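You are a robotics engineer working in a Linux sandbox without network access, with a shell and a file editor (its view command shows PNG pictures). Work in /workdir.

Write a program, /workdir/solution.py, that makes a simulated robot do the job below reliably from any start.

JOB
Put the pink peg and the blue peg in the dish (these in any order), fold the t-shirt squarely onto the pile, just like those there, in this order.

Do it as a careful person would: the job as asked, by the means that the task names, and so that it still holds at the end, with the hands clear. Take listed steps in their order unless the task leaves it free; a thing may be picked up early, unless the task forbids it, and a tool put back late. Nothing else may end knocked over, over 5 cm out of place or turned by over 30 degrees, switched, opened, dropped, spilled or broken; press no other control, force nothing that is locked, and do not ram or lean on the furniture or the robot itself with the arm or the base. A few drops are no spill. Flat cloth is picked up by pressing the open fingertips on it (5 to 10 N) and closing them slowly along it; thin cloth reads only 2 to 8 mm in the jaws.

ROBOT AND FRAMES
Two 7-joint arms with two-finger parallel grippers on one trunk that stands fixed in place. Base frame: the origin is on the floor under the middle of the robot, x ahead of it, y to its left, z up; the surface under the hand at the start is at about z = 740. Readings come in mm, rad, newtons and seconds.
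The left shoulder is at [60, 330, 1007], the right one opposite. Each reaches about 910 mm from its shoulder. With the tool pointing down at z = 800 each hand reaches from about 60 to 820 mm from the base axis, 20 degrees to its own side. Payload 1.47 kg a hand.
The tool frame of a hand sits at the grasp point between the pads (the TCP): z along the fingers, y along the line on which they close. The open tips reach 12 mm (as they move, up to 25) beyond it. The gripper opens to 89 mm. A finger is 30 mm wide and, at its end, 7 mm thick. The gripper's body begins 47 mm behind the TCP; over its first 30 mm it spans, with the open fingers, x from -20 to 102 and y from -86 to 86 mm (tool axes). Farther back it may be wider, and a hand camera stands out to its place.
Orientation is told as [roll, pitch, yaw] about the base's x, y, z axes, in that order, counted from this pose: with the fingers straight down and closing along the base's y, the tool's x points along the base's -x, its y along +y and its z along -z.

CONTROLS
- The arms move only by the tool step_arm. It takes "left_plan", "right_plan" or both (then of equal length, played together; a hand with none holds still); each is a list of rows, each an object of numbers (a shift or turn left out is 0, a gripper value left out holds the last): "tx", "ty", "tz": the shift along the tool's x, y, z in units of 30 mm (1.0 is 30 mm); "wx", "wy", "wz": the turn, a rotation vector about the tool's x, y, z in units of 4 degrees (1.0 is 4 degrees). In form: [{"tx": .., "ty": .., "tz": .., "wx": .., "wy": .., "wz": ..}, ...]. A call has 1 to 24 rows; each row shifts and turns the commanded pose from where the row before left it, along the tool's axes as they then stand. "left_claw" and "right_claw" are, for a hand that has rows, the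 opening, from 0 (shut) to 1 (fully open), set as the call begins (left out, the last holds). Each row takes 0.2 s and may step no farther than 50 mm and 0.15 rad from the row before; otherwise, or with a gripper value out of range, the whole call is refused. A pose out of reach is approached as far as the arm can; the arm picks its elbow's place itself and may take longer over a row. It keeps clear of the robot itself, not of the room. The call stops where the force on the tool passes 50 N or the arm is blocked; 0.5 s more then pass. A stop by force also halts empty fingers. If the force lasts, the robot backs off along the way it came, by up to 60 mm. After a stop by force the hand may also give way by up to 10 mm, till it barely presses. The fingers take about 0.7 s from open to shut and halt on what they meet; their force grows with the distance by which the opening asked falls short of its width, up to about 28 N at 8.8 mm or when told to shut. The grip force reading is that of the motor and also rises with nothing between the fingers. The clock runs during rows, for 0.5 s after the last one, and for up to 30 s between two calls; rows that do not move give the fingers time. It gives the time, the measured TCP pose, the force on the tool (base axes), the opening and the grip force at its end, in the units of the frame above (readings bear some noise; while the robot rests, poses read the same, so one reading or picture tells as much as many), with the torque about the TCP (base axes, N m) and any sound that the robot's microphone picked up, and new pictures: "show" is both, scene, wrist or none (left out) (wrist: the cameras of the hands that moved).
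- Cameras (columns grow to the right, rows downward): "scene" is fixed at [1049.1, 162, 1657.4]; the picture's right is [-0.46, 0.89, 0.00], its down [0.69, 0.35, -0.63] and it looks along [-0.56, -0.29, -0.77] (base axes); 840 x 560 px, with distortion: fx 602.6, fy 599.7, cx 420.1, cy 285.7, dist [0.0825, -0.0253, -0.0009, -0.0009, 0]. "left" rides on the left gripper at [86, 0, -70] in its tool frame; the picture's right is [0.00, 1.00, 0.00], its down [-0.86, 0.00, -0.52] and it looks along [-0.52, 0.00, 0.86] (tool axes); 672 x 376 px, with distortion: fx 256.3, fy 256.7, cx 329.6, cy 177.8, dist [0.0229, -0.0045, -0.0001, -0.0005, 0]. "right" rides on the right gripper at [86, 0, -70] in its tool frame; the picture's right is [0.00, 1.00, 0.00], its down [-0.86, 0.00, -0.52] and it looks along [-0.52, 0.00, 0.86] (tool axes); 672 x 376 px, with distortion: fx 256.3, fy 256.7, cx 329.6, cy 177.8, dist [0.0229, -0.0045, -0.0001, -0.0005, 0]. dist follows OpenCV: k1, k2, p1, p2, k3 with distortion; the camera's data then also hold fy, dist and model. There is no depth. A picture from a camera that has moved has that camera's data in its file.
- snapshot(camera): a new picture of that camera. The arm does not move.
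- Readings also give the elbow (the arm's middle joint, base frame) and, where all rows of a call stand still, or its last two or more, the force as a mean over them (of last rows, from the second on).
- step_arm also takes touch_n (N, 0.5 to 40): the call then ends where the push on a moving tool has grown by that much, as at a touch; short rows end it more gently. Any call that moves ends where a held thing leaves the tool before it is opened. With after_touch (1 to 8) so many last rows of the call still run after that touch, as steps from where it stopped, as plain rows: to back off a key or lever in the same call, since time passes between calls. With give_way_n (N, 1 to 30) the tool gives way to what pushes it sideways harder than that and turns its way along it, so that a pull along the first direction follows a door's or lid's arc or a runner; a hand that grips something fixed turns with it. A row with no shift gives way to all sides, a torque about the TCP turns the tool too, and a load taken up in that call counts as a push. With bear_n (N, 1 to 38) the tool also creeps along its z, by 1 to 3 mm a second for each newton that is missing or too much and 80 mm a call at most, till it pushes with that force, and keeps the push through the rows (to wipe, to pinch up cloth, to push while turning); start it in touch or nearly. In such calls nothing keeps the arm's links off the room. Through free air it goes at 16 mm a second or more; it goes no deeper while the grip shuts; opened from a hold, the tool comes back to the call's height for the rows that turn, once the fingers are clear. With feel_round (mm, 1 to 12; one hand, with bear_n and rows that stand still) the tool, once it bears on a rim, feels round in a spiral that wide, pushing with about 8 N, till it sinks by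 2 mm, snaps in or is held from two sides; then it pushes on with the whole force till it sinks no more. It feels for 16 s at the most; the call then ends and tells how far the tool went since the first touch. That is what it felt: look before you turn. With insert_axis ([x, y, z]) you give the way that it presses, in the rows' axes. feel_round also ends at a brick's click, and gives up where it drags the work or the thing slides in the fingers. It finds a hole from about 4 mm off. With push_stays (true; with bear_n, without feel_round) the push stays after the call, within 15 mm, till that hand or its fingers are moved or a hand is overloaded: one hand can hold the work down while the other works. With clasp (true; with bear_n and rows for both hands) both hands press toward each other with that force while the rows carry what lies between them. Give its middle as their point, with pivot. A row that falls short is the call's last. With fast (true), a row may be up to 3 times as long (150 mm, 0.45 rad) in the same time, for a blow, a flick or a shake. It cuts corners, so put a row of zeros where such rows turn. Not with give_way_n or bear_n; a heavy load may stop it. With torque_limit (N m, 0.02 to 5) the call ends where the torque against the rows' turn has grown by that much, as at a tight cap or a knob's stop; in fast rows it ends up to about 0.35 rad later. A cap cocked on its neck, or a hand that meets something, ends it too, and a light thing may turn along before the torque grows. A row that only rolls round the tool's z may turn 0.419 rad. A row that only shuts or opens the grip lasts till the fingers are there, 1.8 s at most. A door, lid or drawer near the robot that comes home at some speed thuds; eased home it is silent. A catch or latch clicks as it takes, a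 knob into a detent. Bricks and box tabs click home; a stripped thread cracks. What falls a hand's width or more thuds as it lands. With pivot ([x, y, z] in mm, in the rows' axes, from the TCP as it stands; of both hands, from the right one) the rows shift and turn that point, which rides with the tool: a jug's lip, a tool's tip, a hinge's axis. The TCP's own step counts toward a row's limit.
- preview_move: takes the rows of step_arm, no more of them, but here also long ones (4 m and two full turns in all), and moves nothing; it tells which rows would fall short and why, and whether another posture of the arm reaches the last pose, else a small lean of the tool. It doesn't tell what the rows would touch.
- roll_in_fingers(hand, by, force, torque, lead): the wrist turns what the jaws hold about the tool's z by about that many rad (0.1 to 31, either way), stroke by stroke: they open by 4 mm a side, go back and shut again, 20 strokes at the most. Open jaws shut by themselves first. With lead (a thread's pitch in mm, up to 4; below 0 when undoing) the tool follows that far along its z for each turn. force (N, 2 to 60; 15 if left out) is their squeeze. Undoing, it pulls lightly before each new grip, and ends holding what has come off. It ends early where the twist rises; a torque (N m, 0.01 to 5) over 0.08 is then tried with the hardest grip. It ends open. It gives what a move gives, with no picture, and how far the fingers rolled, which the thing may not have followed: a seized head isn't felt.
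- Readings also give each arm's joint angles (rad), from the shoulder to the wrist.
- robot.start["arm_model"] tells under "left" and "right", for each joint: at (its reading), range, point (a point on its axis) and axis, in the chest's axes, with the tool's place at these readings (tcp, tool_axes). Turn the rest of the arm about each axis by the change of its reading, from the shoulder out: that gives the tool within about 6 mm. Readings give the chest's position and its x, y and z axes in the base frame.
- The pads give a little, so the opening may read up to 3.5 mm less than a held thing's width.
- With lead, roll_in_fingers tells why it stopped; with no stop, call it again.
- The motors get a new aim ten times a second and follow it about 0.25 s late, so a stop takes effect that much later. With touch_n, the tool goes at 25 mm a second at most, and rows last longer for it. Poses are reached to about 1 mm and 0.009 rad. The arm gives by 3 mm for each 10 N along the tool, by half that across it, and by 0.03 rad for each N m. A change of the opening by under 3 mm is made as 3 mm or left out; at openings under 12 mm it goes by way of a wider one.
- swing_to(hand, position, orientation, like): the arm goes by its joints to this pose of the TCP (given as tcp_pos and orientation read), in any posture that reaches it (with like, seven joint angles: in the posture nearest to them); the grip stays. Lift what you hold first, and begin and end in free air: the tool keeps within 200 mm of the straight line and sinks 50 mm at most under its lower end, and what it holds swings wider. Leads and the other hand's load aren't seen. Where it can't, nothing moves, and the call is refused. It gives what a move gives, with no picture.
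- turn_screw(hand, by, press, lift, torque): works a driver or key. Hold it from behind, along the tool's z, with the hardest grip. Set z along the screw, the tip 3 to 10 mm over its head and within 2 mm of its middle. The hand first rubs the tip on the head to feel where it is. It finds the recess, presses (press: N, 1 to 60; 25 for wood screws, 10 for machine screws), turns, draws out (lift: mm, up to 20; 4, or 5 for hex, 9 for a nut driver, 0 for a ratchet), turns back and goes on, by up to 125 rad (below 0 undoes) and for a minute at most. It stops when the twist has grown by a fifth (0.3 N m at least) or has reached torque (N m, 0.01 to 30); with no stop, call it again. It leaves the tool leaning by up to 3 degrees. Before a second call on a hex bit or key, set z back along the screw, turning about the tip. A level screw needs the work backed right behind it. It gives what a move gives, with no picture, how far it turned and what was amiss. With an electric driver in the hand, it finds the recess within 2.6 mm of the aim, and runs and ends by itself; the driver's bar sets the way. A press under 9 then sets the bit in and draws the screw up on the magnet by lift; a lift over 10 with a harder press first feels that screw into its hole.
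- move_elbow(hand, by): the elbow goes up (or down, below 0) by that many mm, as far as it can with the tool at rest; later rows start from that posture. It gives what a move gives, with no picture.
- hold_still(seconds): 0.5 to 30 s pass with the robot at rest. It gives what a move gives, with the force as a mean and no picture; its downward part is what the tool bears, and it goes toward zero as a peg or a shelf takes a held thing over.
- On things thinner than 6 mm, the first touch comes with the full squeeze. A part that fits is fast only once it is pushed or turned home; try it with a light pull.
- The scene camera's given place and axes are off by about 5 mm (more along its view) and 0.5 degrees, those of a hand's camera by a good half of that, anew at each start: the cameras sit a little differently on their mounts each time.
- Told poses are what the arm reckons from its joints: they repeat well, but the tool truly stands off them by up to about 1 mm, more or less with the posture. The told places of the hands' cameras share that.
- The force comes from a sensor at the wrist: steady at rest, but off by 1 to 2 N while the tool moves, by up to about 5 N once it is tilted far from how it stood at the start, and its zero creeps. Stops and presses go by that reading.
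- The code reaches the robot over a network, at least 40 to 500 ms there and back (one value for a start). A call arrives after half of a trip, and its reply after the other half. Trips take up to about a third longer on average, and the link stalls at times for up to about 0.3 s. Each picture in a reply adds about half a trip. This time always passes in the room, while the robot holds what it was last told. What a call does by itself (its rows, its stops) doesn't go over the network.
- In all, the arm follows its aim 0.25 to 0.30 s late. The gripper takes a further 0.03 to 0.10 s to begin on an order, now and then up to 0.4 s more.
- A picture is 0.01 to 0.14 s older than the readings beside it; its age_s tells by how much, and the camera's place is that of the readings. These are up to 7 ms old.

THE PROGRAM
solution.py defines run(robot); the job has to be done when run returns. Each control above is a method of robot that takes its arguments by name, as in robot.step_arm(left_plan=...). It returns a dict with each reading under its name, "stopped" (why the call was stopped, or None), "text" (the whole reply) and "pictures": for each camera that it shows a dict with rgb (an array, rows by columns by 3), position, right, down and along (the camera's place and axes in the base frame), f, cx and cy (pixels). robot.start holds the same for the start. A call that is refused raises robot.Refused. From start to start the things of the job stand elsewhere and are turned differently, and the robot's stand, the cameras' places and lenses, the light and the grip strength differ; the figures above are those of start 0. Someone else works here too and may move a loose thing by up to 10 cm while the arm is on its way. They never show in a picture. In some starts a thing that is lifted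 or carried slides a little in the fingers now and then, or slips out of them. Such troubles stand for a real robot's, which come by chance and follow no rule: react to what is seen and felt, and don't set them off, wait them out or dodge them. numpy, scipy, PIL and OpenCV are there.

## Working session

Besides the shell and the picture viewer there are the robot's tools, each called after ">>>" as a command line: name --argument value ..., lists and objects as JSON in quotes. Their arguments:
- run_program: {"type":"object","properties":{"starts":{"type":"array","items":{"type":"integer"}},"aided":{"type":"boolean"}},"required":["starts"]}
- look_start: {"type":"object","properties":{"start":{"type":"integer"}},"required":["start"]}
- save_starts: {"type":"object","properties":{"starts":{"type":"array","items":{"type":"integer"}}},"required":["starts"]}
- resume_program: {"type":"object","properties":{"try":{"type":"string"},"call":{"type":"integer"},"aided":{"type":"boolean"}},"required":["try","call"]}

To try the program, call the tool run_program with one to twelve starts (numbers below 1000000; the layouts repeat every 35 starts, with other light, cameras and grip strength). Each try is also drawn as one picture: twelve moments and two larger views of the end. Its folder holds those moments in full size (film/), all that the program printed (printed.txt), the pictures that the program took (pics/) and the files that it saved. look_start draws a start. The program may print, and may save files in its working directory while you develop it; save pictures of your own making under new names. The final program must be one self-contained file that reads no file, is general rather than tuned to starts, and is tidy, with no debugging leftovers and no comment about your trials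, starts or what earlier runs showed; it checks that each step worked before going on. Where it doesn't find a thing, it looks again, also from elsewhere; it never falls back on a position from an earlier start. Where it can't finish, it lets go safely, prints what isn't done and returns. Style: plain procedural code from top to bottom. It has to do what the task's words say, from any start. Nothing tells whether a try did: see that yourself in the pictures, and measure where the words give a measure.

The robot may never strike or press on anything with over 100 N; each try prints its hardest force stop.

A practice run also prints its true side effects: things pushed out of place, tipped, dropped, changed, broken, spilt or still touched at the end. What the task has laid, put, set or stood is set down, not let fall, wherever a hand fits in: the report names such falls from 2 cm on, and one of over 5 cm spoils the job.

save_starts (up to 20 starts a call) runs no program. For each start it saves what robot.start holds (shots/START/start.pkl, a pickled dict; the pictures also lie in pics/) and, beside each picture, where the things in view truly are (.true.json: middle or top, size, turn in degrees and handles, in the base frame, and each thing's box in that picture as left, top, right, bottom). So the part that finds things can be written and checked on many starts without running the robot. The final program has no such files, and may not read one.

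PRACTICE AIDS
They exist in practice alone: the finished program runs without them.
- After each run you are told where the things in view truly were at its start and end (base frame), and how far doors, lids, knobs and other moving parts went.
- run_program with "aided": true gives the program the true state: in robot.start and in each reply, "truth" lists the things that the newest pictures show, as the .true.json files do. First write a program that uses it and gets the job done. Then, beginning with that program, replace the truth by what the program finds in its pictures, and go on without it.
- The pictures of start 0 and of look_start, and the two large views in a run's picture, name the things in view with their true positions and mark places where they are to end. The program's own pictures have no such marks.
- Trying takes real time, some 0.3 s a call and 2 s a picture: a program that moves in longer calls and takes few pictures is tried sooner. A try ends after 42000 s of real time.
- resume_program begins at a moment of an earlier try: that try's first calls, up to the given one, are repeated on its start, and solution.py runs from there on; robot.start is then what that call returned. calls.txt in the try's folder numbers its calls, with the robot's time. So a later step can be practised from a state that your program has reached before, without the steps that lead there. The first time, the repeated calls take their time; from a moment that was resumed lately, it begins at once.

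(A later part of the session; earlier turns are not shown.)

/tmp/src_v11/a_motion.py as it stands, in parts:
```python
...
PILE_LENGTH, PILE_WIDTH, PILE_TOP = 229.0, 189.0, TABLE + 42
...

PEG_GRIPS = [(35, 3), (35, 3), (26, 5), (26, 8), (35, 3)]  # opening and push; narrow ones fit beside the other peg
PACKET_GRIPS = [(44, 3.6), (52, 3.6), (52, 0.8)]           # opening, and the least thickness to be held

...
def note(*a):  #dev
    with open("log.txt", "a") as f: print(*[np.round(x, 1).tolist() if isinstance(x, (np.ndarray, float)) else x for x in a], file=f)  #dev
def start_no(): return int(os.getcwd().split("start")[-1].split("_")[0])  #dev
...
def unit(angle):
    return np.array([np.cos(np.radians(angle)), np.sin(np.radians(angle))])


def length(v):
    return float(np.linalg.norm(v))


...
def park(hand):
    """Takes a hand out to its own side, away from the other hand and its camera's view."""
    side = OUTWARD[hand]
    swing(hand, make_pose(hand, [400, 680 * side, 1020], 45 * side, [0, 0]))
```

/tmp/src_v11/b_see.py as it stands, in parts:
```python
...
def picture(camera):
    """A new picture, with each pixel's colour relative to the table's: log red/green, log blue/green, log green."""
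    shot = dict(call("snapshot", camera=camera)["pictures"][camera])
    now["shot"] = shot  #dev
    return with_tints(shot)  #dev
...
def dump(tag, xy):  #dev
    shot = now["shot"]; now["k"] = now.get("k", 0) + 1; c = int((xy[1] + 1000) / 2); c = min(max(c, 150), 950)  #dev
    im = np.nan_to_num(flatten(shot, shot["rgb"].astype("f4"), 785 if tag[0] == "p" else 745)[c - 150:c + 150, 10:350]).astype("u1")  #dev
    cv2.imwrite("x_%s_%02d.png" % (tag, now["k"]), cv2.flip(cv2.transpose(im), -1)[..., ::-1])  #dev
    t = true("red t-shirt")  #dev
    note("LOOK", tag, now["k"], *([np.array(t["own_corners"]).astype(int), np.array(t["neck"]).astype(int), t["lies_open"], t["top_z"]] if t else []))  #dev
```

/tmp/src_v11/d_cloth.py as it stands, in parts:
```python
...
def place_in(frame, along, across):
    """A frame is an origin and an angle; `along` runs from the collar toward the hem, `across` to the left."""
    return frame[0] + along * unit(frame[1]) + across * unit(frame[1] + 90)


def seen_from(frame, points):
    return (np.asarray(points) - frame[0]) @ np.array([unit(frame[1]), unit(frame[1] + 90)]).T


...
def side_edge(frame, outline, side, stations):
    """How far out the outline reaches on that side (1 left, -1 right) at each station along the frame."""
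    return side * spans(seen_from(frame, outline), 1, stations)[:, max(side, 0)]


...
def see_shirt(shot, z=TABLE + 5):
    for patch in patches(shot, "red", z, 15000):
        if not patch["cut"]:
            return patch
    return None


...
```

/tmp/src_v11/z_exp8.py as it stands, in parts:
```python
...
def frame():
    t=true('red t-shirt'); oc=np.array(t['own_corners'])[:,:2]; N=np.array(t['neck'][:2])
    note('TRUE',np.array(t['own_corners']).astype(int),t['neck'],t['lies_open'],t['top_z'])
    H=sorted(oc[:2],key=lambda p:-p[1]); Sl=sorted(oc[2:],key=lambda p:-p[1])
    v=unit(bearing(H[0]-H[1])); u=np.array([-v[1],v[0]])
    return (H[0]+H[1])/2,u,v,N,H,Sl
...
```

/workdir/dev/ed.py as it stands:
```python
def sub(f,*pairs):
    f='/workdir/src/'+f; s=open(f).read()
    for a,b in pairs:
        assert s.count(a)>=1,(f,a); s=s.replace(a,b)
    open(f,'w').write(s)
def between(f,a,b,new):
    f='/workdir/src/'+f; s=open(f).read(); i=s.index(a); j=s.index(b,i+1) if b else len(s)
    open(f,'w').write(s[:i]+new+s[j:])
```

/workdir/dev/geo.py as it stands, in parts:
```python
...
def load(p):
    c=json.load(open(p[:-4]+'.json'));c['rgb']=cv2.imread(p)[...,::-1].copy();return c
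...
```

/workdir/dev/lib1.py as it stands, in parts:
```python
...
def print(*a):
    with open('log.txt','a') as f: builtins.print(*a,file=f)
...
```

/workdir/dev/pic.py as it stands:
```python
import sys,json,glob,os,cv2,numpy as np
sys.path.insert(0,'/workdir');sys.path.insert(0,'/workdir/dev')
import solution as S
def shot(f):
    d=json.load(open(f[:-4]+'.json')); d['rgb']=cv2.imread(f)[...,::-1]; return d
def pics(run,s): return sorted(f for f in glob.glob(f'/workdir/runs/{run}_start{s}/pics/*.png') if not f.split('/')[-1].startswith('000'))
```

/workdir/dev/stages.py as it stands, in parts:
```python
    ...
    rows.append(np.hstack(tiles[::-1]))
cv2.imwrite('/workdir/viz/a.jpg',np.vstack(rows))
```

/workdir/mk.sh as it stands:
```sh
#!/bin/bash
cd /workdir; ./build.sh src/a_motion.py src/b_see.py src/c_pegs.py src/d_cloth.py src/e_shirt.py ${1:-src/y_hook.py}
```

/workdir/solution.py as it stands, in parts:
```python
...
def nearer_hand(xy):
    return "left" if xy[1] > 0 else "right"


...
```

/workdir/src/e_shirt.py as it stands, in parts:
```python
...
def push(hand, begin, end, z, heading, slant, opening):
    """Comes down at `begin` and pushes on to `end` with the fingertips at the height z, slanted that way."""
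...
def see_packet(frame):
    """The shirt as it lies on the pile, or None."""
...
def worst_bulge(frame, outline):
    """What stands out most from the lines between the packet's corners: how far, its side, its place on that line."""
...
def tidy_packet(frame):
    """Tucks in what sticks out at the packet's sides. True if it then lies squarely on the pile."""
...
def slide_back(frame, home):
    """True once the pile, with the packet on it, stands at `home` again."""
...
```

```bash
cd /workdir && cat > dev/endset.py <<'PY'
# collects all top views of packets on piles: /tmp/endset.pkl
import sys,re,pickle;sys.path.insert(0,'/workdir/dev')
from pic import *
def tints(sh):
    S.call=lambda *a,**k:{"pictures":{"c":sh}}
    return S.picture("c")
num=lambda l:[float(x) for x in re.findall(r'-?\d+\.?\d*',l)]
def top(c,fr,k=1.0):
    al,ac=np.meshgrid(np.arange(145,-145,-1/k),np.arange(135,-135,-1/k),indexing='ij')
    Pp=np.dstack([fr[0][0]+al*np.cos(np.radians(fr[1]))-ac*np.sin(np.radians(fr[1])),fr[0][1]+al*np.sin(np.radians(fr[1]))+ac*np.cos(np.radians(fr[1])),al*0+792])-c['position']
    u,v,dd=(Pp@np.array(c[x]) for x in ('right','down','along')); u/=dd; v/=dd; r2=u*u+v*v; k1,k2=c['dist'][:2]; rad=1+r2*(k1+r2*k2)
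    return cv2.remap(np.ascontiguousarray(c['rgb']),(c['cx']+c['f']*u*rad).astype('f4'),(c['cy']+c['fy']*v*rad).astype('f4'),cv2.INTER_CUBIC)
out=[]
for run in ('016','017','018','019','020'):
  for d in sorted(glob.glob(f'/workdir/runs/{run}_start*')):
    s=int(d.split('start')[-1]); L=open(d+'/log.txt').read().split('\n'); P=pics(run,s)
    ii=[i for i,l in enumerate(L) if l.startswith('LOOK pile')]; pk=[l for l in L if l.startswith('PACKET')]
    if not ii or not pk: continue
    g=num(pk[0].split('PILE')[1]); fr=(np.array(g[:2]),g[2])
    sh=tints(shot(P[sum('PIC' in l for l in L[:ii[0]])-1])); o=S.see_shirt(sh,S.PILE_TOP+10)
    if o: out.append((f'{run}_{s}',fr,o['outline'],top(sh,fr)))
for a in "1239:346:-594:-103 1244:407:-579:-71 1226:385:-437:-87 1228:384:-492:-95 1234:386:-486:-95 1235:387:-454:-108 1242:336:-476:-94 1247:350:-433:-77 1231:396:-110:-86 1250:354:-176:-102 1254:431:8:-60 1259:449:-197:-99".split():
    s,x,y,yaw=map(int,a.split(':')); fr=(np.array([x,y],float),yaw+90)
    sh=tints(shot(pics('027',s)[-1])); out.append((f'027_{s}',fr,S.see_shirt(sh,S.PILE_TOP+10)['outline'],top(sh,fr)))
pickle.dump(out,open('/tmp/endset.pkl','wb'))
for n,fr,o,_ in out:
    p=S.seen_from(fr,o); r=[]
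    for side in (1,-1):
        tip=p[side*p[:,1]>0,0].max(); e=S.side_edge(fr,o,side,tip-np.array([55,45,38,32,26,22,18,14])); r.append(' '.join('%3d'%x for x in e))
    print(n,*r,sep=' | ')
PY
python dev/endset.py
```

```text
016_701 |  88  87  87  86  84  83  83  81 |  88  87  85  85  84  82  82  81
016_710 |  90  88  87  86  85  84  82  81 |  95  93  91  92  90  90  90  89
016_722 |  83  83  81  81  80  77  76  75 |  85  83  79  80  78  77  77  76
016_738 |  82  79  75  74  70  69  67  65 |  87  87  84  84  83  83  82  80
016_746 |  83  83  82  82  82  80  80  76 |  84  84  83  83  81  81  79  77
016_762 |  92  85  84  83  83  82  80  76 |  94  91  88  85  85  84  84  84
016_776 |  99  98  97  97  94  92  88  79 |  89  88  88  87  87  88  88  86
016_785 |  86  85  84  83  81  80  78  70 |  96  94  93  93  92  91  90  89
016_798 |  87  85  84  84  83  83  81  77 |  97  96  96  96  95  95  93  91
016_822 |  93  92  92  92  89  87  81  69 |  90  88  87  85  85  85  84  84
016_826 | 111 110 109 108 106 106 102  99 |  80  79  78  78  77  77  75  74
016_838 |  92  90  89  88  86  86  83  80 |  98  98  98  97  97  96  95  92
018_738 |  83  82  80  81  79  78  76  74 |  95  94  96  95  93  92  92  92
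018_762 |  89  87  85  84  83  81  79  78 |  95  94  93  92  92  89  89  86
018_910 | 106 104 103 102 101 100 100  97 |  89  88  88  87  85  86  85  85
018_918 |  84  81  81  80  80  79  78  77 |  88  86  85  84  83  83  82  79
018_919 |  90  89  88  86  85  83  81  73 | 107 104 104 101 101 100  98  94
018_924 | 100 100 101 100  99 100  98  98 |  96  96  95  94  93  93  90  87
018_928 |  84  83  84  84  83  82  81  78 |  90  89  88  87  86  85  84  82
018_933 |  92  92  91  90  88  86  85  83 |  90  89  89  86  76  75  73  73
018_935 | 106 105 105 103 101  99  96  91 |  85  84  82  81  80  79  79  78
018_939 |  95  94  94  93  92  92  91  88 | 100  99  98  98  97  95  92  81
018_940 |  76  74  71  69  66  66  65  64 |  95  96  96  96  95  93  92  87
018_944 | 100 100  99  99  96  96  91  83 |  91  90  89  88  87  87  86  85
019_1015 | 103 102  99  98  95  92  92  89 |  89  88  88  87  87  84  84  79
019_1023 |  93  92  92  91  91  87  84  77 | 100  99  97  97  96  96  95  93
019_1032 |  94  94  94  95  93  93  89  81 |  88  87  87  85  84  84  82  82
019_1048 | 103 103 102 102 100  98  97  88 | 112 112 112 111 111 111 110 109
019_1053 |  79  78  76  74  73  71  71  69 |  95  94  91  91  91  90  90  88
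019_1059 |  84  83  81  80  78  76  73  71 |  92  91  91  90  90  89  89  89
019_1060 |  94  93  91  90  89  87  84  73 |  86  85  83  83  81  80  79  78
019_1064 |  85  82  81  80  80  78  77  73 |  99  99  98  97  97  97  96  96
019_1075 |  98  91  89  89  89  89  86  78 |  95  87  84  81  79  78  77  77
019_1077 |  99  98  96  95  94  94  90  86 |  85  82  82  81  81  78  78  75
019_1080 |  94  95  95  96  95  95  94  91 |  94  91  90  89  88  88  88  85
019_1081 |  90  90  89  87  86  85  84  80 |  87  85  84  82  82  80  80  79
020_1089 |  82  79  78  77  76  74  74  70 |  86  83  82  81  80  79  79  78
020_1092 |  77  75  72  71  70  69  68  66 |  88  88  87  88  87  86  85  84
020_1098 |  90  91  90  90  88  87  85  83 |  83  81  79  79  77  75  74  72
020_1105 |  89  89  87  87  86  85  82  78 |  83  82  81  81  80  80  80  79
020_1122 |  88  87  85  85  83  83  82  80 |  89  87  87  84  84  82  82  81
020_1125 | 100 100 100  97  95  95  93  91 |  79  78  76  74  75  75  73  73
020_1132 | 107 106 105 103 101 101  99  97 |  81  80  79  79  78  77  77  74
020_1136 | 100  99  98  87  84  84  82  79 |  97  96  95  91  90  90  89  87
020_1139 |  49  47  47  45  42  40  38  35 | 126 125 124 122 121 121 119 118
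020_1144 | 103 101  99  98  97  96  96  93 |  95  95  94  94  94  94  93  89
020_1146 |  95  96  95  94  93  90  88  81 |  88  88  86  85  84  83  83  82
020_1152 |  88  86  86  85  83  81  79  77 |  91  91  87  87  84  84  82  80
027_1239 | 108 107 104  92  89  86  82  77 |  89  89  87  85  84  81  80  77
027_1244 |  94  90  88  86  86  86  86  84 |  82  81  79  78  77  75  74  73
027_1226 | 103 101 100 100 100  97  97  93 |  83  81  79  80  80  78  76  72
027_1228 | 108 109 107 108 106 104 101  99 |  67  64  64  61  60  58  56  55
027_1234 |  99  98  99  97  98  98  97  97 |  85  84  81  81  80  78  77  77
027_1235 | 101 100 100  99  99  98  95  92 |  82  79  76  74  72  71  69  68
027_1242 |  88  87  86  84  82  81  79  77 |  98  99  99  98  98  98  97  95
027_1247 |  90  89  89  89  87  87  86  85 |  88  88  86  85  84  83  82  79
027_1231 |  90  87  86  84  81  81  81  77 | 100  87  88  86  86  85  85  83
027_1250 | 101 100  98  97  96  95  94  88 |  78  76  75  71  70  69  69  68
027_1254 | 106 105  99  84  80  79  78  76 |  86  84  82  81  79  78  77  75
027_1259 |  85  84  83  82  81  79  78  75 |  88  86  85  84  81  80  80  77
```

```bash
cd /workdir && cat > dev/bulge2.py <<'PY'
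import sys,pickle;sys.path.insert(0,'/workdir/dev')
from pic import *
tiles=[]
for n,fr,o,im in pickle.load(open('/tmp/endset.pkl','rb')):
    p=S.seen_from(fr,o); r=[]; im=im.copy(); worst=0
    for side in (1,-1):
        half=p[side*p[:,1]>30,0]; st=np.linspace(half.min()+15,half.max()-26,40)
        e=S.side_edge(fr,o,side,st); line=np.linspace(np.median(e[:5]),e[-1],len(e)); b=e-line
        r.append('%2d@%3d'%(b.max(),st[b.argmax()])); worst=max(worst,b.max())
        cv2.line(im,(int(135-side*line[0]),int(145-st[0])),(int(135-side*line[-1]),int(145-st[-1])),(0,255,255),1)
        cv2.putText(im,'%d'%b.max(),(2 if side>0 else 245,150),0,0.45,(0,0,0),1)
    cv2.putText(im,n,(2,12),0,0.45,(0,0,0),1)
    print(n,*r,'old %d'%S.worst_bulge(fr,o)[0])
    tiles.append((worst,im[...,::-1]))
tiles=[t for _,t in sorted(tiles,key=lambda t:-t[0])][:24]
cv2.imwrite('/workdir/viz/a.jpg',np.vstack([np.hstack(tiles[i:i+6]) for i in range(0,len(tiles),6)]))
PY
rm -f viz/a.jpg; python dev/bulge2.py | paste - - - 
```

```text
016_701  6@  9  6@ 34 old 4	016_710  5@ 51  6@ 38 old 5	016_722  5@ 19  8@ 23 old 5
016_738 10@ 51  9@  6 old 9	016_746  3@ 41  6@  8 old 4	016_762 25@ 28  9@ 46 old 25
016_776  6@ 38  3@ 44 old 4	016_785  8@ 17  5@-21 old 7	016_798  6@ 47  5@  2 old 4
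016_822  8@ 44 10@ -2 old 8	016_826 11@-47  7@ 41 old 12	016_838  7@ 35  6@ 27 old 5
018_738  4@ 31  6@ 12 old 5	018_762  7@ 37  9@ 17 old 8	018_910 12@ 39  3@ 59 old 11
018_918  4@ 35  5@-20 old 6	018_919  9@ 10 10@ 11 old 8	018_924  3@-34  5@ 44 old 3
018_928  3@ 17  5@ 20 old 5	018_933  4@ 40 13@ 38 old 5	018_935  8@ 43 29@  0 old 28
018_939  2@ 53  7@ 39 old 6	018_940  8@ 23  2@-15 old 6	018_944  4@ 38  7@ 39 old 6
019_1015  8@ 68  5@ 22 old 5	019_1023  5@ 32  8@ 37 old 8	019_1032 11@  7  3@-10 old 10
019_1048  4@ 28 21@ -1 old 21	019_1053  6@ 41  4@ 48 old 4	019_1059  7@ 16  4@-35 old 5
019_1060  9@ 19  6@-26 old 8	019_1064 12@ 13  6@ 41 old 11	019_1075 13@ 33 14@ 52 old 13
019_1077 10@ 23  5@ 29 old 8	019_1080  3@-39  3@ 43 old 4	019_1081  3@ 45  6@ 38 old 4
020_1089  5@ 26  7@ 20 old 7	020_1092 18@ 29  6@ 10 old 16	020_1098  2@ 30  9@ 29 old 7
020_1105  3@ 63 26@ 25 old 26	020_1122  6@ 39  5@ 53 old 5	020_1125 10@ 11  4@ 57 old 9
020_1132  9@ 37  6@ 32 old 6	020_1136 15@ 48  7@ 60 old 10	020_1139  5@  1  7@ 43 old 5
020_1144  7@ 60  6@ 18 old 6	020_1146  3@ 36  4@ 49 old 3	020_1152  6@ 44  7@ 54 old 8
027_1239 18@ 61  5@ 30 old 3	027_1244 11@-18  5@ 23 old 11	027_1226  4@ 39  8@ 46 old 7
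027_1228  5@  1  7@ 24 old 6	027_1234  7@ 22  5@-11 old 8	027_1235  5@  7  5@ 24 old 6
027_1242  6@ 42  2@ 48 old 5	027_1247  6@ 16  4@ 51 old 5	027_1231 15@  5 12@ 61 old 12
027_1250  6@ 38  8@ 45 old 5	027_1254 26@ 55  6@ 52 old 8	027_1259  3@ 62  8@  3 old 7
```

View /workdir/viz/a.jpg

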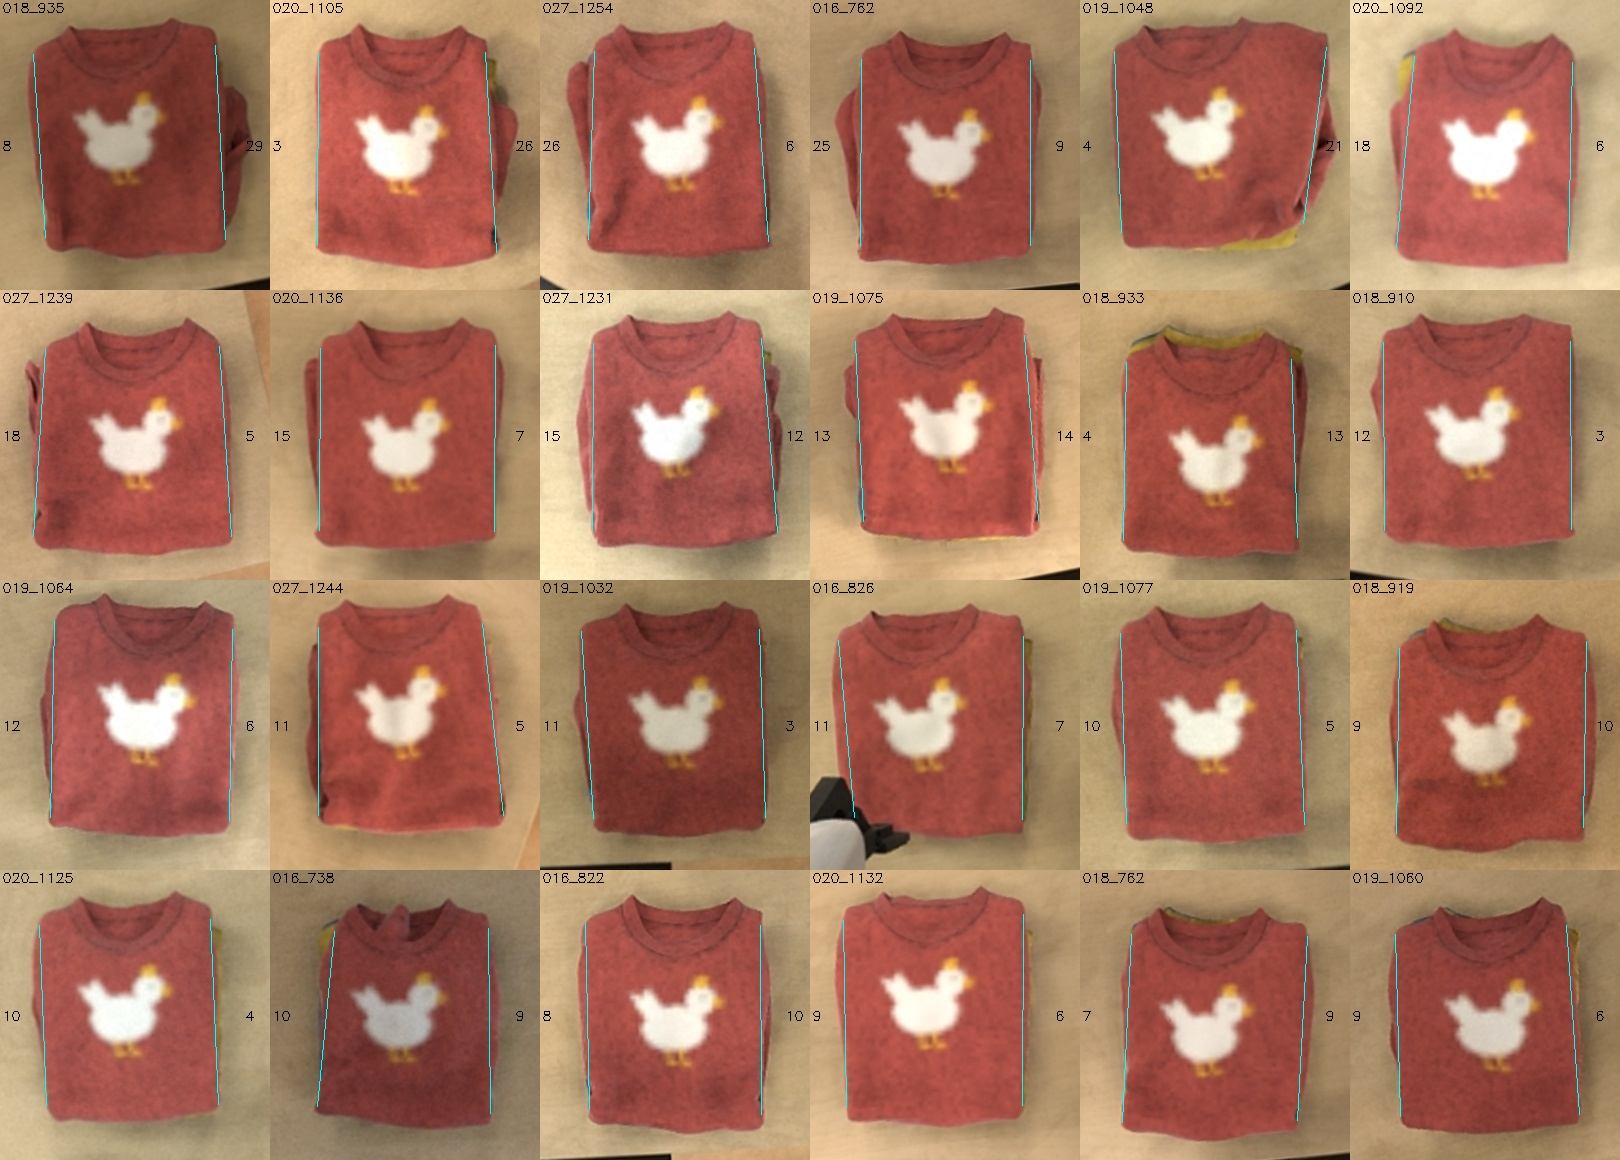

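```bash
cd /workdir && cat > dev/tuckseq.py <<'PY'
# tuckseq.py run start:x:y:yaw:n ... : the last n top views of the packet on the pile
import sys;sys.path.insert(0,'/workdir/dev')
from pic import *
def tints(sh):
    S.call=lambda *a,**k:{"pictures":{"c":sh}}
    return S.picture("c")
def top(c,fr,k):
    al,ac=np.meshgrid(np.arange(145,-145,-1/k),np.arange(135,-135,-1/k),indexing='ij')
    Pp=np.dstack([fr[0][0]+al*np.cos(np.radians(fr[1]))-ac*np.sin(np.radians(fr[1])),fr[0][1]+al*np.sin(np.radians(fr[1]))+ac*np.cos(np.radians(fr[1])),al*0+792])-c['position']
    u,v,dd=(Pp@np.array(c[x]) for x in ('right','down','along')); u/=dd; v/=dd; r2=u*u+v*v; k1,k2=c['dist'][:2]; rad=1+r2*(k1+r2*k2)
    return cv2.remap(np.ascontiguousarray(c['rgb']),(c['cx']+c['f']*u*rad).astype('f4'),(c['cy']+c['fy']*v*rad).astype('f4'),cv2.INTER_CUBIC)
tiles=[];k=1.4
for a in sys.argv[1:]:
    run,*a=a.split(':'); s,x,y,yaw,n=map(int,a); 
    for f in pics(run,s)[-n:]:
        fr=(np.array([x,y],float),yaw+90)
        sh=tints(shot(f)); pk=S.see_shirt(sh,S.PILE_TOP+10); o=pk['outline']
        if S.length(pk['middle']-fr[0])>30: fr=(pk['middle'],fr[1])
        p=S.seen_from(fr,o); im=top(sh,fr,k)
        for side in (1,-1):
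            half=p[side*p[:,1]>30,0]; st=np.linspace(half.min()+15,half.max()-26,40)
            e=S.side_edge(fr,o,side,st); line=np.linspace(np.median(e[:5]),e[-1],len(e)); b=e-line
            cv2.line(im,(int(k*(135-side*line[0])),int(k*(145-st[0]))),(int(k*(135-side*line[-1])),int(k*(145-st[-1]))),(0,255,255),1)
            cv2.putText(im,'%d'%b.max(),(2 if side>0 else 350,200),0,0.5,(0,0,0),1)
        cv2.putText(im,f'{run} {s} '+f.split('/')[-1][:3],(2,12),0,0.45,(0,0,0),1); tiles.append(im[...,::-1])
while len(tiles)%4: tiles.append(tiles[0]*0)
cv2.imwrite('/workdir/viz/a.jpg',np.vstack([np.hstack(tiles[i:i+4]) for i in range(0,len(tiles),4)]))
PY
rm -f viz/a.jpg; python dev/tuckseq.py 027:1231:396:-110:-86:4 027:1244:407:-579:-71:5; tail -45 runs/027_start1231/calls.txt | cut -c1-200; tail -12 runs/027_start1254/calls.txt | cut -c1-200;  tail -22 runs/027_start1239/calls.txt | cut -c1-160
```

```text
152 277.1 s step_arm
153 277.3 s snapshot
154 278.8 s swing_to
155 279.0 s snapshot
156 282.3 s swing_to
157 284.8 s swing_to
158 286.4 s step_arm
159 289.0 s step_arm
160 291.8 s step_arm
161 292.8 s step_arm
162 294.6 s step_arm
163 296.0 s step_arm
164 298.5 s step_arm
165 302.7 s step_arm
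166 306.1 s step_arm
167 307.4 s step_arm
168 309.2 s step_arm
169 312.9 s swing_to
170 315.8 s swing_to
171 317.1 s step_arm
172 317.4 s snapshot
173 320.8 s swing_to
174 322.6 s step_arm
175 327.7 s step_arm
176 329.8 s step_arm
177 332.3 s swing_to
178 334.1 s step_arm
179 334.3 s snapshot
180 337.8 s swing_to
181 340.6 s swing_to
182 341.8 s step_arm
183 346.4 s step_arm
184 348.5 s step_arm
185 352.4 s swing_to
186 355.6 s swing_to
187 355.8 s snapshot
188 358.5 s swing_to
189 361.3 s swing_to
190 362.5 s step_arm
191 367.1 s step_arm
192 369.3 s step_arm
193 372.6 s swing_to
194 375.0 s swing_to
195 375.2 s snapshot
196 377.9 s swing_to
165 280.3 s step_arm
166 282.2 s step_arm
167 284.6 s step_arm
168 287.6 s step_arm
169 290.8 s step_arm
170 292.0 s step_arm
171 293.8 s step_arm
172 296.9 s swing_to
173 299.5 s swing_to
174 300.7 s step_arm
175 300.8 s snapshot
176 304.1 s swing_to
183 322.0 s step_arm
184 324.6 s step_arm
185 325.6 s step_arm
186 327.1 s step_arm
187 328.3 s step_arm
188 330.6 s step_arm
189 333.5 s step_arm
190 337.0 s step_arm
191 338.5 s step_arm
192 341.0 s step_arm
193 346.4 s swing_to
194 349.1 s swing_to
195 350.4 s step_arm
196 350.6 s snapshot
197 353.3 s swing_to
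198 355.4 s step_arm
199 363.4 s step_arm
200 365.4 s step_arm
201 367.5 s step_arm
202 370.0 s swing_to
203 370.2 s snapshot
204 373.2 s swing_to
```

View /workdir/viz/a.jpg

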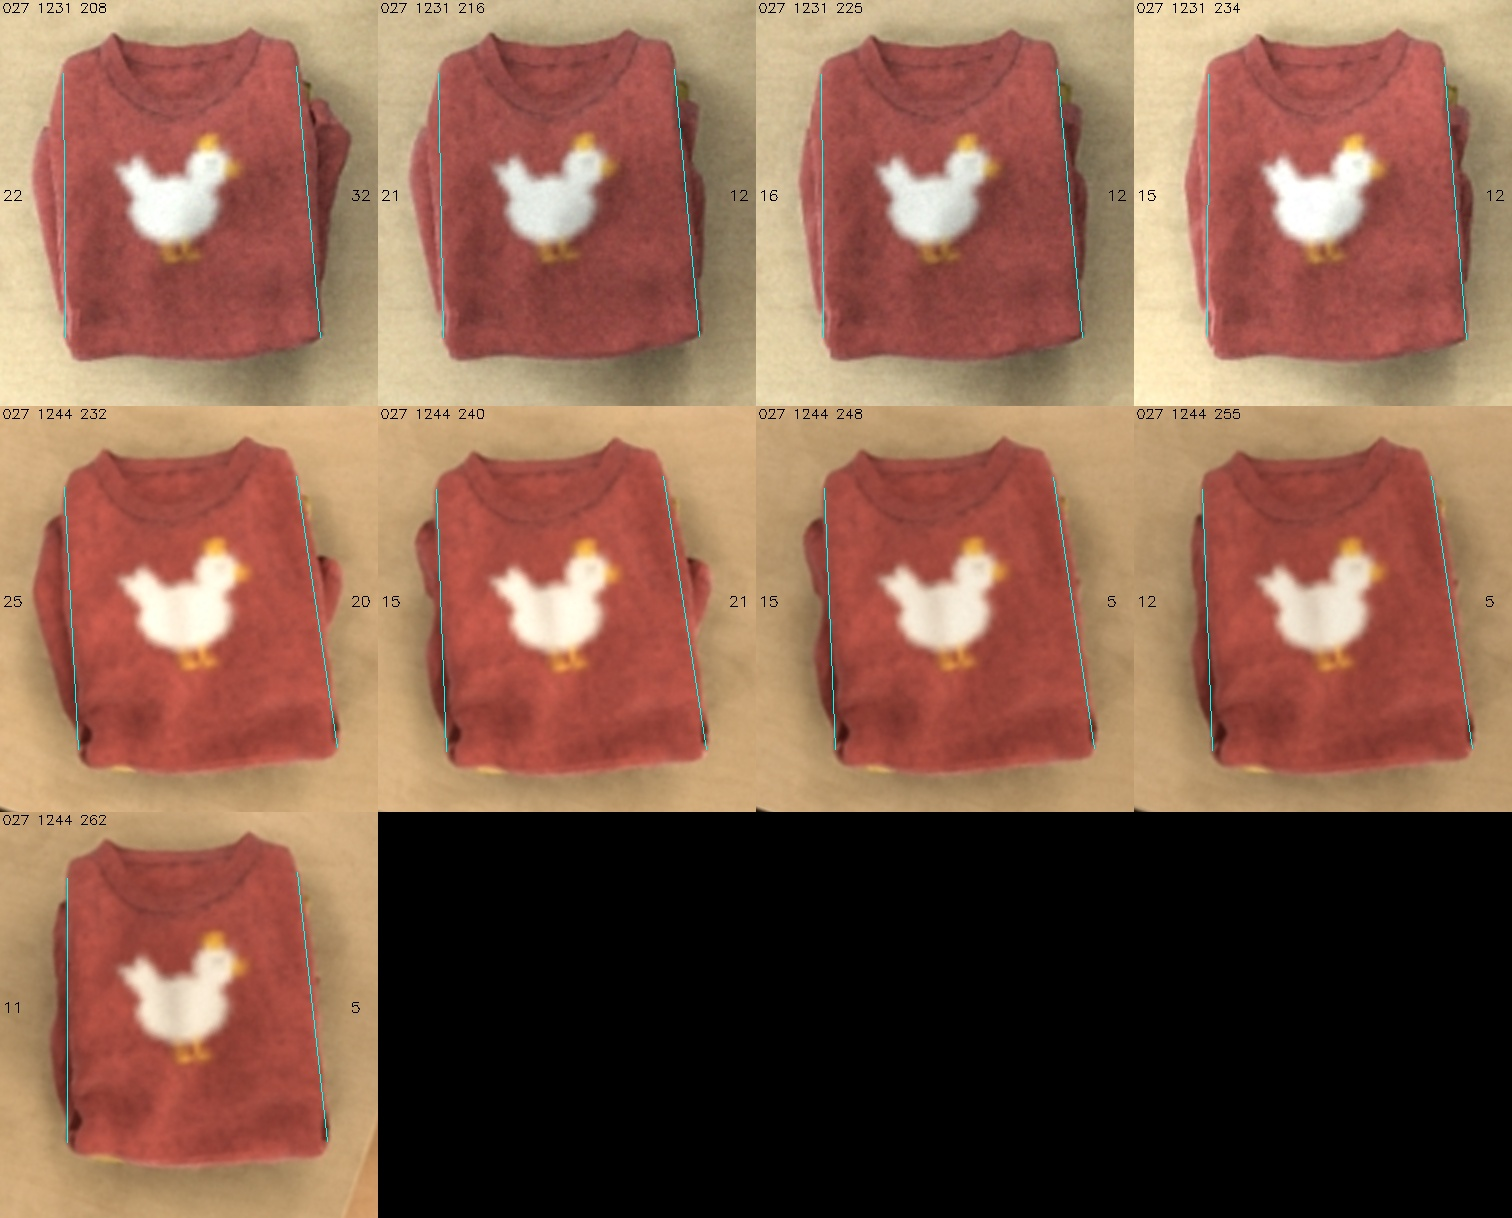

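```bash
cd /workdir && cat src/z_tuck.py; PYTHONPATH=dev python - <<'PY'
from ed import *
between('e_shirt.py','def worst_bulge(frame, outline):','def tidy_packet(frame):','''def worst_bulge(frame, outline):
    """What stands out most from the lines between fold and shoulders: how far, its side, its place on that line."""
    points, bulges = seen_from(frame, outline), []
    for side in (1, -1):
        alongs = points[side * points[:, 1] > 30, 0]
        stations = np.linspace(alongs.min() + 15, alongs.max() - 26, 40)
        edge = side_edge(frame, outline, side, stations)
        line = np.linspace(np.median(edge[:5]), edge[-1], len(edge))
        peak = edge - line > (edge - line).max() - 3
        bulges.append(((edge - line).max(), side, place_in(frame, stations[peak].mean(), side * line[peak].mean())))
    note("BULGE", *bulges[0], *bulges[1])  #dev
    return max(bulges, key=lambda bulge: bulge[0])


''')
PY
sed -n '/^def worst_bulge/,/^def slide_back/p' src/e_shirt.py; cat dev/ed.py
```

```text
def dev_hook(robot):
    goal = np.array([427.4, -370.2]), -26.6
    print(tidy_packet(goal))
    park("right")
    return True
def worst_bulge(frame, outline):
    """What stands out most from the lines between fold and shoulders: how far, its side, its place on that line."""
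    points, bulges = seen_from(frame, outline), []
    for side in (1, -1):
        alongs = points[side * points[:, 1] > 30, 0]
        stations = np.linspace(alongs.min() + 15, alongs.max() - 26, 40)
        edge = side_edge(frame, outline, side, stations)
        line = np.linspace(np.median(edge[:5]), edge[-1], len(edge))
        peak = edge - line > (edge - line).max() - 3
        bulges.append(((edge - line).max(), side, place_in(frame, stations[peak].mean(), side * line[peak].mean())))
    note("BULGE", *bulges[0], *bulges[1])  #dev
    return max(bulges, key=lambda bulge: bulge[0])


def tidy_packet(frame):
    """Tucks in what sticks out at the packet's sides. True if it then lies squarely on the pile."""
    for tucks_left in (3, 2, 1, 0):
        packet = see_packet(frame)
        if packet is None:
            return False
        points = seen_from(frame, packet["outline"])
        misfit = np.abs(np.array([-points.min(axis=0), points.max(axis=0)]) - [PILE_LENGTH / 2, PILE_WIDTH / 2]).max()
        bulge, side, place = worst_bulge(frame, packet["outline"])
        if bulge < 11 or misfit > 45 or not tucks_left:
            return bulge < 15 and misfit < 25
        out = side * unit(frame[1] + 90)
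        push(nearer_hand(place + 130 * out), place + (bulge + 35) * out, place - 8 * out, PILE_TOP + 5, frame[1], 30, 0)


def slide_back(frame, home):
def sub(f,*pairs):
    f='/workdir/src/'+f; s=open(f).read()
    for a,b in pairs:
        assert s.count(a)>=1,(f,a); s=s.replace(a,b)
    open(f,'w').write(s)
def between(f,a,b,new):
    f='/workdir/src/'+f; s=open(f).read(); i=s.index(a); j=s.index(b,i+1) if b else len(s)
    open(f,'w').write(s[:i]+new+s[j:])
```

```bash
cd /workdir && PYTHONPATH=dev python - <<'PY'
from ed import *
between('e_shirt.py','def tidy_packet(frame):','def slide_back(frame, home):','''def tidy_packet(frame):
    """Tucks in what sticks out at the packet's sides. True if it then lies squarely on the pile."""
    for tucks_left in range(TUCKS, -1, -1):
        packet = see_packet(frame)
        if packet is None:
            return False
        points = seen_from(frame, packet["outline"])
        misfit = np.abs(np.array([-points.min(axis=0), points.max(axis=0)]) - [PILE_LENGTH / 2, PILE_WIDTH / 2]).max()
        if misfit > 45:
            return False
        bulge, side, place = worst_bulge(frame, packet["outline"])
        if bulge < 12 or not tucks_left:
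            return bulge < 15 and misfit < 25
        out = side * unit(frame[1] + 90)
        push(nearer_hand(place + 130 * out), place + (bulge + 35) * out, place - TUCK_DEPTH * out, TUCK_HEIGHT,
             frame[1], 30, 0)


''')
sub('a_motion.py',('''
PEG_GRIPS =''','''TUCKS, TUCK_DEPTH, TUCK_HEIGHT = 5, 8.0, PILE_TOP + 5

PEG_GRIPS ='''))
PY
cat > src/z_tuck.py <<'PY'
def dev_hook(robot):
    global TUCK_DEPTH, TUCK_HEIGHT
    TUCK_DEPTH, TUCK_HEIGHT = 8.0, PILE_TOP + 1
    goal = {1231: (np.array([396.0, -110]), 4.0), 1254: (np.array([431.0, 8]), 30.0), 1239: None}[start_no()]
    print(tidy_packet(goal))
    park("right"); park("left")
    return True
PY
./mk.sh src/z_tuck.py; tail -12 solution.py
```

```text
built
    failed = fold_shirt_onto_pile()
    if failed:
        print(f"Not done with the t-shirt: {failed} failed.")
    for hand in BOTH:
        park(hand)
def dev_hook(robot):
    global TUCK_DEPTH, TUCK_HEIGHT
    TUCK_DEPTH, TUCK_HEIGHT = 8.0, PILE_TOP + 1
    goal = {1231: (np.array([396.0, -110]), 4.0), 1254: (np.array([431.0, 8]), 30.0), 1239: None}[start_no()]
    print(tidy_packet(goal))
    park("right"); park("left")
    return True
```

>>> resume_program --try "027_start1231" --call 171 --aided true

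```text
start 1231: the program ran to its end; ended at 400 s after 33 calls; force stops 0; side effects: none; picture: runs/028_start1231/film.png
truly, at the start (base frame, mm): pink peg middle [324.0, 598.0, 754.0], turned -108.0 degrees; line dish top [539.0, 518.0, 744.0], turned -101.0 degrees; blue peg middle [390.0, 576.0, 754.0], turned -108.0 degrees; red t-shirt middle [697.0, -201.0, 772.0], its own corners (two of the hem, then the upper outer ends) [[618.0, -194.0, 741.0], [691.0, -197.0, 741.0], [732.0, -306.0, 741.0], [655.0, -117.0, 741.0]], the middle of its top edge [777.0, -236.0, 745.0], 21% lying open; wooden mat middle [357.0, 587.0, 743.0], turned -108.0 degrees; folded yellow t-shirt middle [396.0, -110.0, 771.0], turned -86.0 degrees; folded blue t-shirt middle [408.0, -103.0, 750.0], turned -89.0 degrees
truly, at the end (base frame, mm): pink peg middle [523.0, 523.0, 752.0], turned -101.0 degrees; line dish top [539.0, 518.0, 744.0], turned -101.0 degrees; blue peg middle [552.0, 516.0, 752.0], turned -101.0 degrees; red t-shirt middle [380.0, -142.0, 795.0], its own corners (two of the hem, then the upper outer ends) [[459.0, -66.0, 787.0], [454.0, -248.0, 789.0], [415.0, -187.0, 790.0], [392.0, -124.0, 796.0]], the middle of its top edge [504.0, -146.0, 783.0], 31% lying open; wooden mat middle [357.0, 587.0, 743.0], turned -108.0 degrees; dish middle [539.0, 518.0, 760.0], turned -101.0 degrees
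False
```

```bash
cd /workdir && cut -c1-230 runs/028_start1231/log.txt; rm -f viz/a.jpg; python - <<'PY'
import glob,cv2,numpy as np
fs=sorted(glob.glob('runs/028_start1231/x_pile*')); ims=[cv2.resize(cv2.imread(f)[140:320,60:240],None,fx=2.2,fy=2.2,interpolation=cv2.INTER_CUBIC) for f in fs]
while len(ims)%3: ims.append(ims[0]*0)
cv2.imwrite('viz/a.jpg',np.vstack([np.hstack(ims[i:i+3]) for i in range(0,len(ims),3)]))
PY
```

```text
#1 snap t=317.1 real=1  PIC
LOOK pile 1 [[454, -22, 790], [472, -202, 794], [425, -146, 790], [395, -86, 796]] [508, -95, 783] 0.3 825.0
END [-112.0, -113.8] [123.3, 111.2] [-94, -92, -97, -98, -102, -107, -113, -106] [89, 96, 100, 103, 108, 111, 107, 98] 825.0 [396.0, -110.0, 771.0] -86.0
BULGE 21.7 1 [407.0, -19.6] 31.5 -1 [447.0, -189.5]
#2 swin t=320.9 real=5  
#3 step t=322.6 real=3 r [453, -268, 839, 4, -2, 30] F[-0.2, -0.6, -0.4] w0.0  
#4 step t=327.8 real=37 r [446, -194, 805, 4, -2, 30] F[0.1, -1.9, 0.7] w0.0  
#5 step t=330.0 real=17 r [450, -240, 935, 4, -2, 30] F[-0.2, -0.5, -1.0] w0.0  
#6 swin t=332.5 real=4  
#7 step t=334.0 real=3 r [331, -110, 1140, 0, 31, 0] F[-0.3, -0.1, -0.7] w88.8  
#8 snap t=334.0 real=1  PIC
LOOK pile 2 [[454, -21, 790], [474, -191, 792], [426, -143, 790], [395, -85, 796]] [508, -93, 783] 0.3 825.0
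END [-111.3, -96.7] [121.6, 111.6] [-94, -92, -95, -94, -96, -93, -88, -88] [91, 96, 101, 105, 110, 111, 109, 100] 825.0 [396.0, -109.0, 771.0] -86.0
BULGE 21.0 1 [407.0, -18.3] 11.8 -1 [418.0, -192.8]
#9 swin t=336.9 real=4  
#10 swin t=340.0 real=4  
#11 step t=341.7 real=3 l [403, 50, 839, 4, 2, -30] F[-0.2, -0.6, 1.0] w0.0  
#12 step t=346.5 real=35 l [407, -15, 804, 4, 2, -30] F[0.1, 0.6, 2.0] w0.0  
#13 step t=348.7 real=18 l [404, 30, 934, 4, 3, -30] F[0.0, -0.2, 1.3] w0.0  
#14 swin t=351.9 real=6  
#15 swin t=354.5 real=5  
#16 snap t=354.5 real=1  PIC
LOOK pile 3 [[456, -36, 787], [468, -213, 791], [422, -159, 790], [394, -98, 796]] [507, -111, 783] 0.3 825.0
END [-115.4, -110.4] [119.1, 93.9] [-102, -104, -107, -109, -110, -107, -107, -108] [79, 86, 89, 91, 92, 92, 91, 84] 825.0 [394.0, -121.0, 771.0] -89.0
BULGE 15.9 1 [400.7, -31.5] 12.7 -1 [431.3, -205.3]
#17 swin t=357.4 real=4  
#18 swin t=360.3 real=5  
#19 step t=361.5 real=2 l [397, 31, 839, 4, 2, -30] F[0.0, -0.4, 1.0] w0.0  
#20 step t=366.1 real=26 l [400, -28, 804, 4, 2, -30] F[-0.1, 0.0, 1.6] w0.0  
#21 step t=368.4 real=16 l [396, 18, 934, 4, 2, -30] F[0.4, -0.5, 1.1] w0.0  
#22 swin t=371.8 real=6  
#23 swin t=375.0 real=5  
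#24 snap t=375.0 real=1  PIC
LOOK pile 4 [[458, -52, 787], [461, -232, 790], [420, -173, 790], [394, -112, 796]] [506, -129, 783] 0.3 825.0
END [-118.8, -126.3] [117.9, 80.5] [-114, -116, -119, -123, -124, -121, -123, -126] [67, 74, 77, 79, 78, 78, 77, 68] 825.0 [393.0, -134.0, 771.0] -91.0
BULGE 15.6 1 [407.2, -43.6] 15.0 -1 [458.0, -217.3]
#25 swin t=378.8 real=5  
#26 swin t=381.9 real=5  
#27 step t=383.0 real=2 l [403, 19, 839, 4, 2, -30] F[0.2, -0.5, 1.3] w0.0  
#28 step t=387.5 real=27 l [406, -40, 803, 4, 2, -30] F[0.0, 0.4, 1.6] w0.0  
#29 step t=389.7 real=14 l [403, 6, 934, 4, 2, -30] F[-0.2, -0.7, 1.0] w0.0  
#30 swin t=393.0 real=6  
#31 swin t=396.4 real=6  
#32 snap t=396.4 real=1  PIC
LOOK pile 5 [[459, -66, 787], [454, -248, 789], [415, -187, 790], [392, -124, 796]] [504, -146, 783] 0.3 825.0
END [-122.9, -141.6] [116.8, 69.5] [-122, -128, -131, -135, -136, -133, -141, -130] [59, 64, 67, 69, 66, 66, 63, 54] 825.0 [390.0, -145.0, 771.0] -94.0
#33 swin t=400.1 real=6  
```

View /workdir/viz/a.jpg

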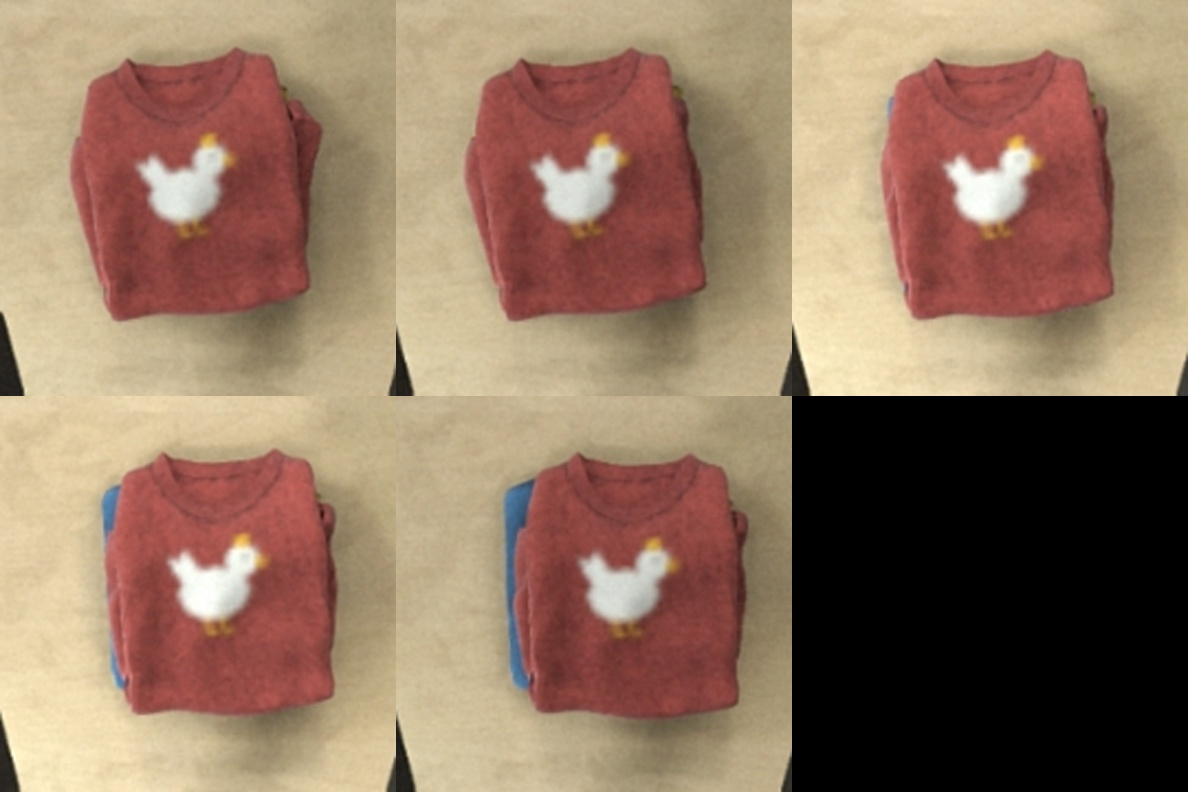

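```bash
cd /workdir && sed -i 's/8.0, PILE_TOP + 1/12.0, PILE_TOP + 7/' src/z_tuck.py && ./mk.sh src/z_tuck.py; cat > dev/tk.sh <<'EOF'
#!/bin/bash
cd /workdir; grep -E "^(END|BULGE)" runs/$1/log.txt | cut -c1-230; rm -f viz/a.jpg; python - $1 <<'PY'
import glob,cv2,sys,numpy as np
fs=sorted(glob.glob(f'runs/{sys.argv[1]}/x_pile*')); ims=[cv2.resize(cv2.imread(f)[130:330,60:240],None,fx=2,fy=2,interpolation=cv2.INTER_CUBIC) for f in fs]
while len(ims)%3: ims.append(ims[0]*0)
cv2.imwrite('viz/a.jpg',np.vstack([np.hstack(ims[i:i+3]) for i in range(0,len(ims),3)]))
PY
EOF
chmod +x dev/tk.sh
```

```text
built
```

>>> resume_program --try "027_start1231" --call 171 --aided true

```text
start 1231: the program ran to its end; ended at 423 s after 41 calls; force stops 0; side effects: none; picture: runs/029_start1231/film.png
truly, at the start (base frame, mm): pink peg middle [324.0, 598.0, 754.0], turned -108.0 degrees; line dish top [539.0, 518.0, 744.0], turned -101.0 degrees; blue peg middle [390.0, 576.0, 754.0], turned -108.0 degrees; red t-shirt middle [697.0, -201.0, 772.0], its own corners (two of the hem, then the upper outer ends) [[618.0, -194.0, 741.0], [691.0, -197.0, 741.0], [732.0, -306.0, 741.0], [655.0, -117.0, 741.0]], the middle of its top edge [777.0, -236.0, 745.0], 21% lying open; wooden mat middle [357.0, 587.0, 743.0], turned -108.0 degrees; folded yellow t-shirt middle [396.0, -110.0, 771.0], turned -86.0 degrees; folded blue t-shirt middle [408.0, -103.0, 750.0], turned -89.0 degrees
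truly, at the end (base frame, mm): pink peg middle [523.0, 523.0, 752.0], turned -101.0 degrees; line dish top [539.0, 518.0, 744.0], turned -101.0 degrees; blue peg middle [552.0, 516.0, 752.0], turned -101.0 degrees; red t-shirt middle [386.0, -110.0, 795.0], its own corners (two of the hem, then the upper outer ends) [[456.0, -33.0, 787.0], [471.0, -194.0, 798.0], [425.0, -147.0, 791.0], [394.0, -91.0, 796.0]], the middle of its top edge [508.0, -100.0, 783.0], 30% lying open; wooden mat middle [357.0, 587.0, 743.0], turned -108.0 degrees; dish middle [539.0, 518.0, 760.0], turned -101.0 degrees
False
```

```bash
cd /workdir && dev/tk.sh 029_start1231
```

```text
END [-111.8, -113.6] [123.3, 111.3] [-94, -92, -95, -98, -102, -107, -113, -104] [89, 96, 100, 103, 108, 111, 107, 98] 825.0 [396.0, -110.0, 771.0] -86.0
BULGE 21.0 1 [404.5, -18.8] 32.2 -1 [446.9, -188.3]
END [-111.4, -96.7] [121.3, 111.3] [-96, -93, -93, -94, -94, -91, -80, -82] [91, 96, 100, 105, 108, 111, 107, 98] 825.0 [396.0, -110.0, 771.0] -86.0
BULGE 21.0 1 [404.6, -18.8] 9.3 -1 [402.7, -195.2]
END [-111.1, -96.9] [121.5, 105.6] [-96, -93, -93, -94, -94, -91, -81, -84] [89, 94, 98, 101, 104, 105, 101, 96] 825.0 [396.0, -110.0, 771.0] -86.0
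BULGE 15.4 1 [397.4, -19.5] 9.7 -1 [401.6, -195.7]
END [-111.3, -96.9] [121.5, 105.3] [-96, -93, -95, -94, -94, -91, -81, -84] [89, 94, 98, 99, 104, 105, 101, 94] 825.0 [396.0, -110.0, 771.0] -86.0
BULGE 15.4 1 [399.9, -19.7] 9.0 -1 [407.6, -194.5]
END [-112.2, -100.7] [121.0, 100.0] [-100, -97, -99, -98, -100, -95, -89, -92] [85, 90, 94, 95, 100, 98, 95, 90] 825.0 [396.0, -114.0, 771.0] -87.0
BULGE 14.7 1 [395.6, -24.4] 9.7 -1 [419.5, -197.4]
END [-112.0, -100.6] [121.0, 102.2] [-100, -97, -99, -98, -100, -95, -89, -92] [85, 90, 95, 97, 102, 101, 95, 90] 825.0 [396.0, -114.0, 771.0] -87.0
BULGE 16.8 1 [398.1, -24.2] 9.7 -1 [423.0, -196.7]
```

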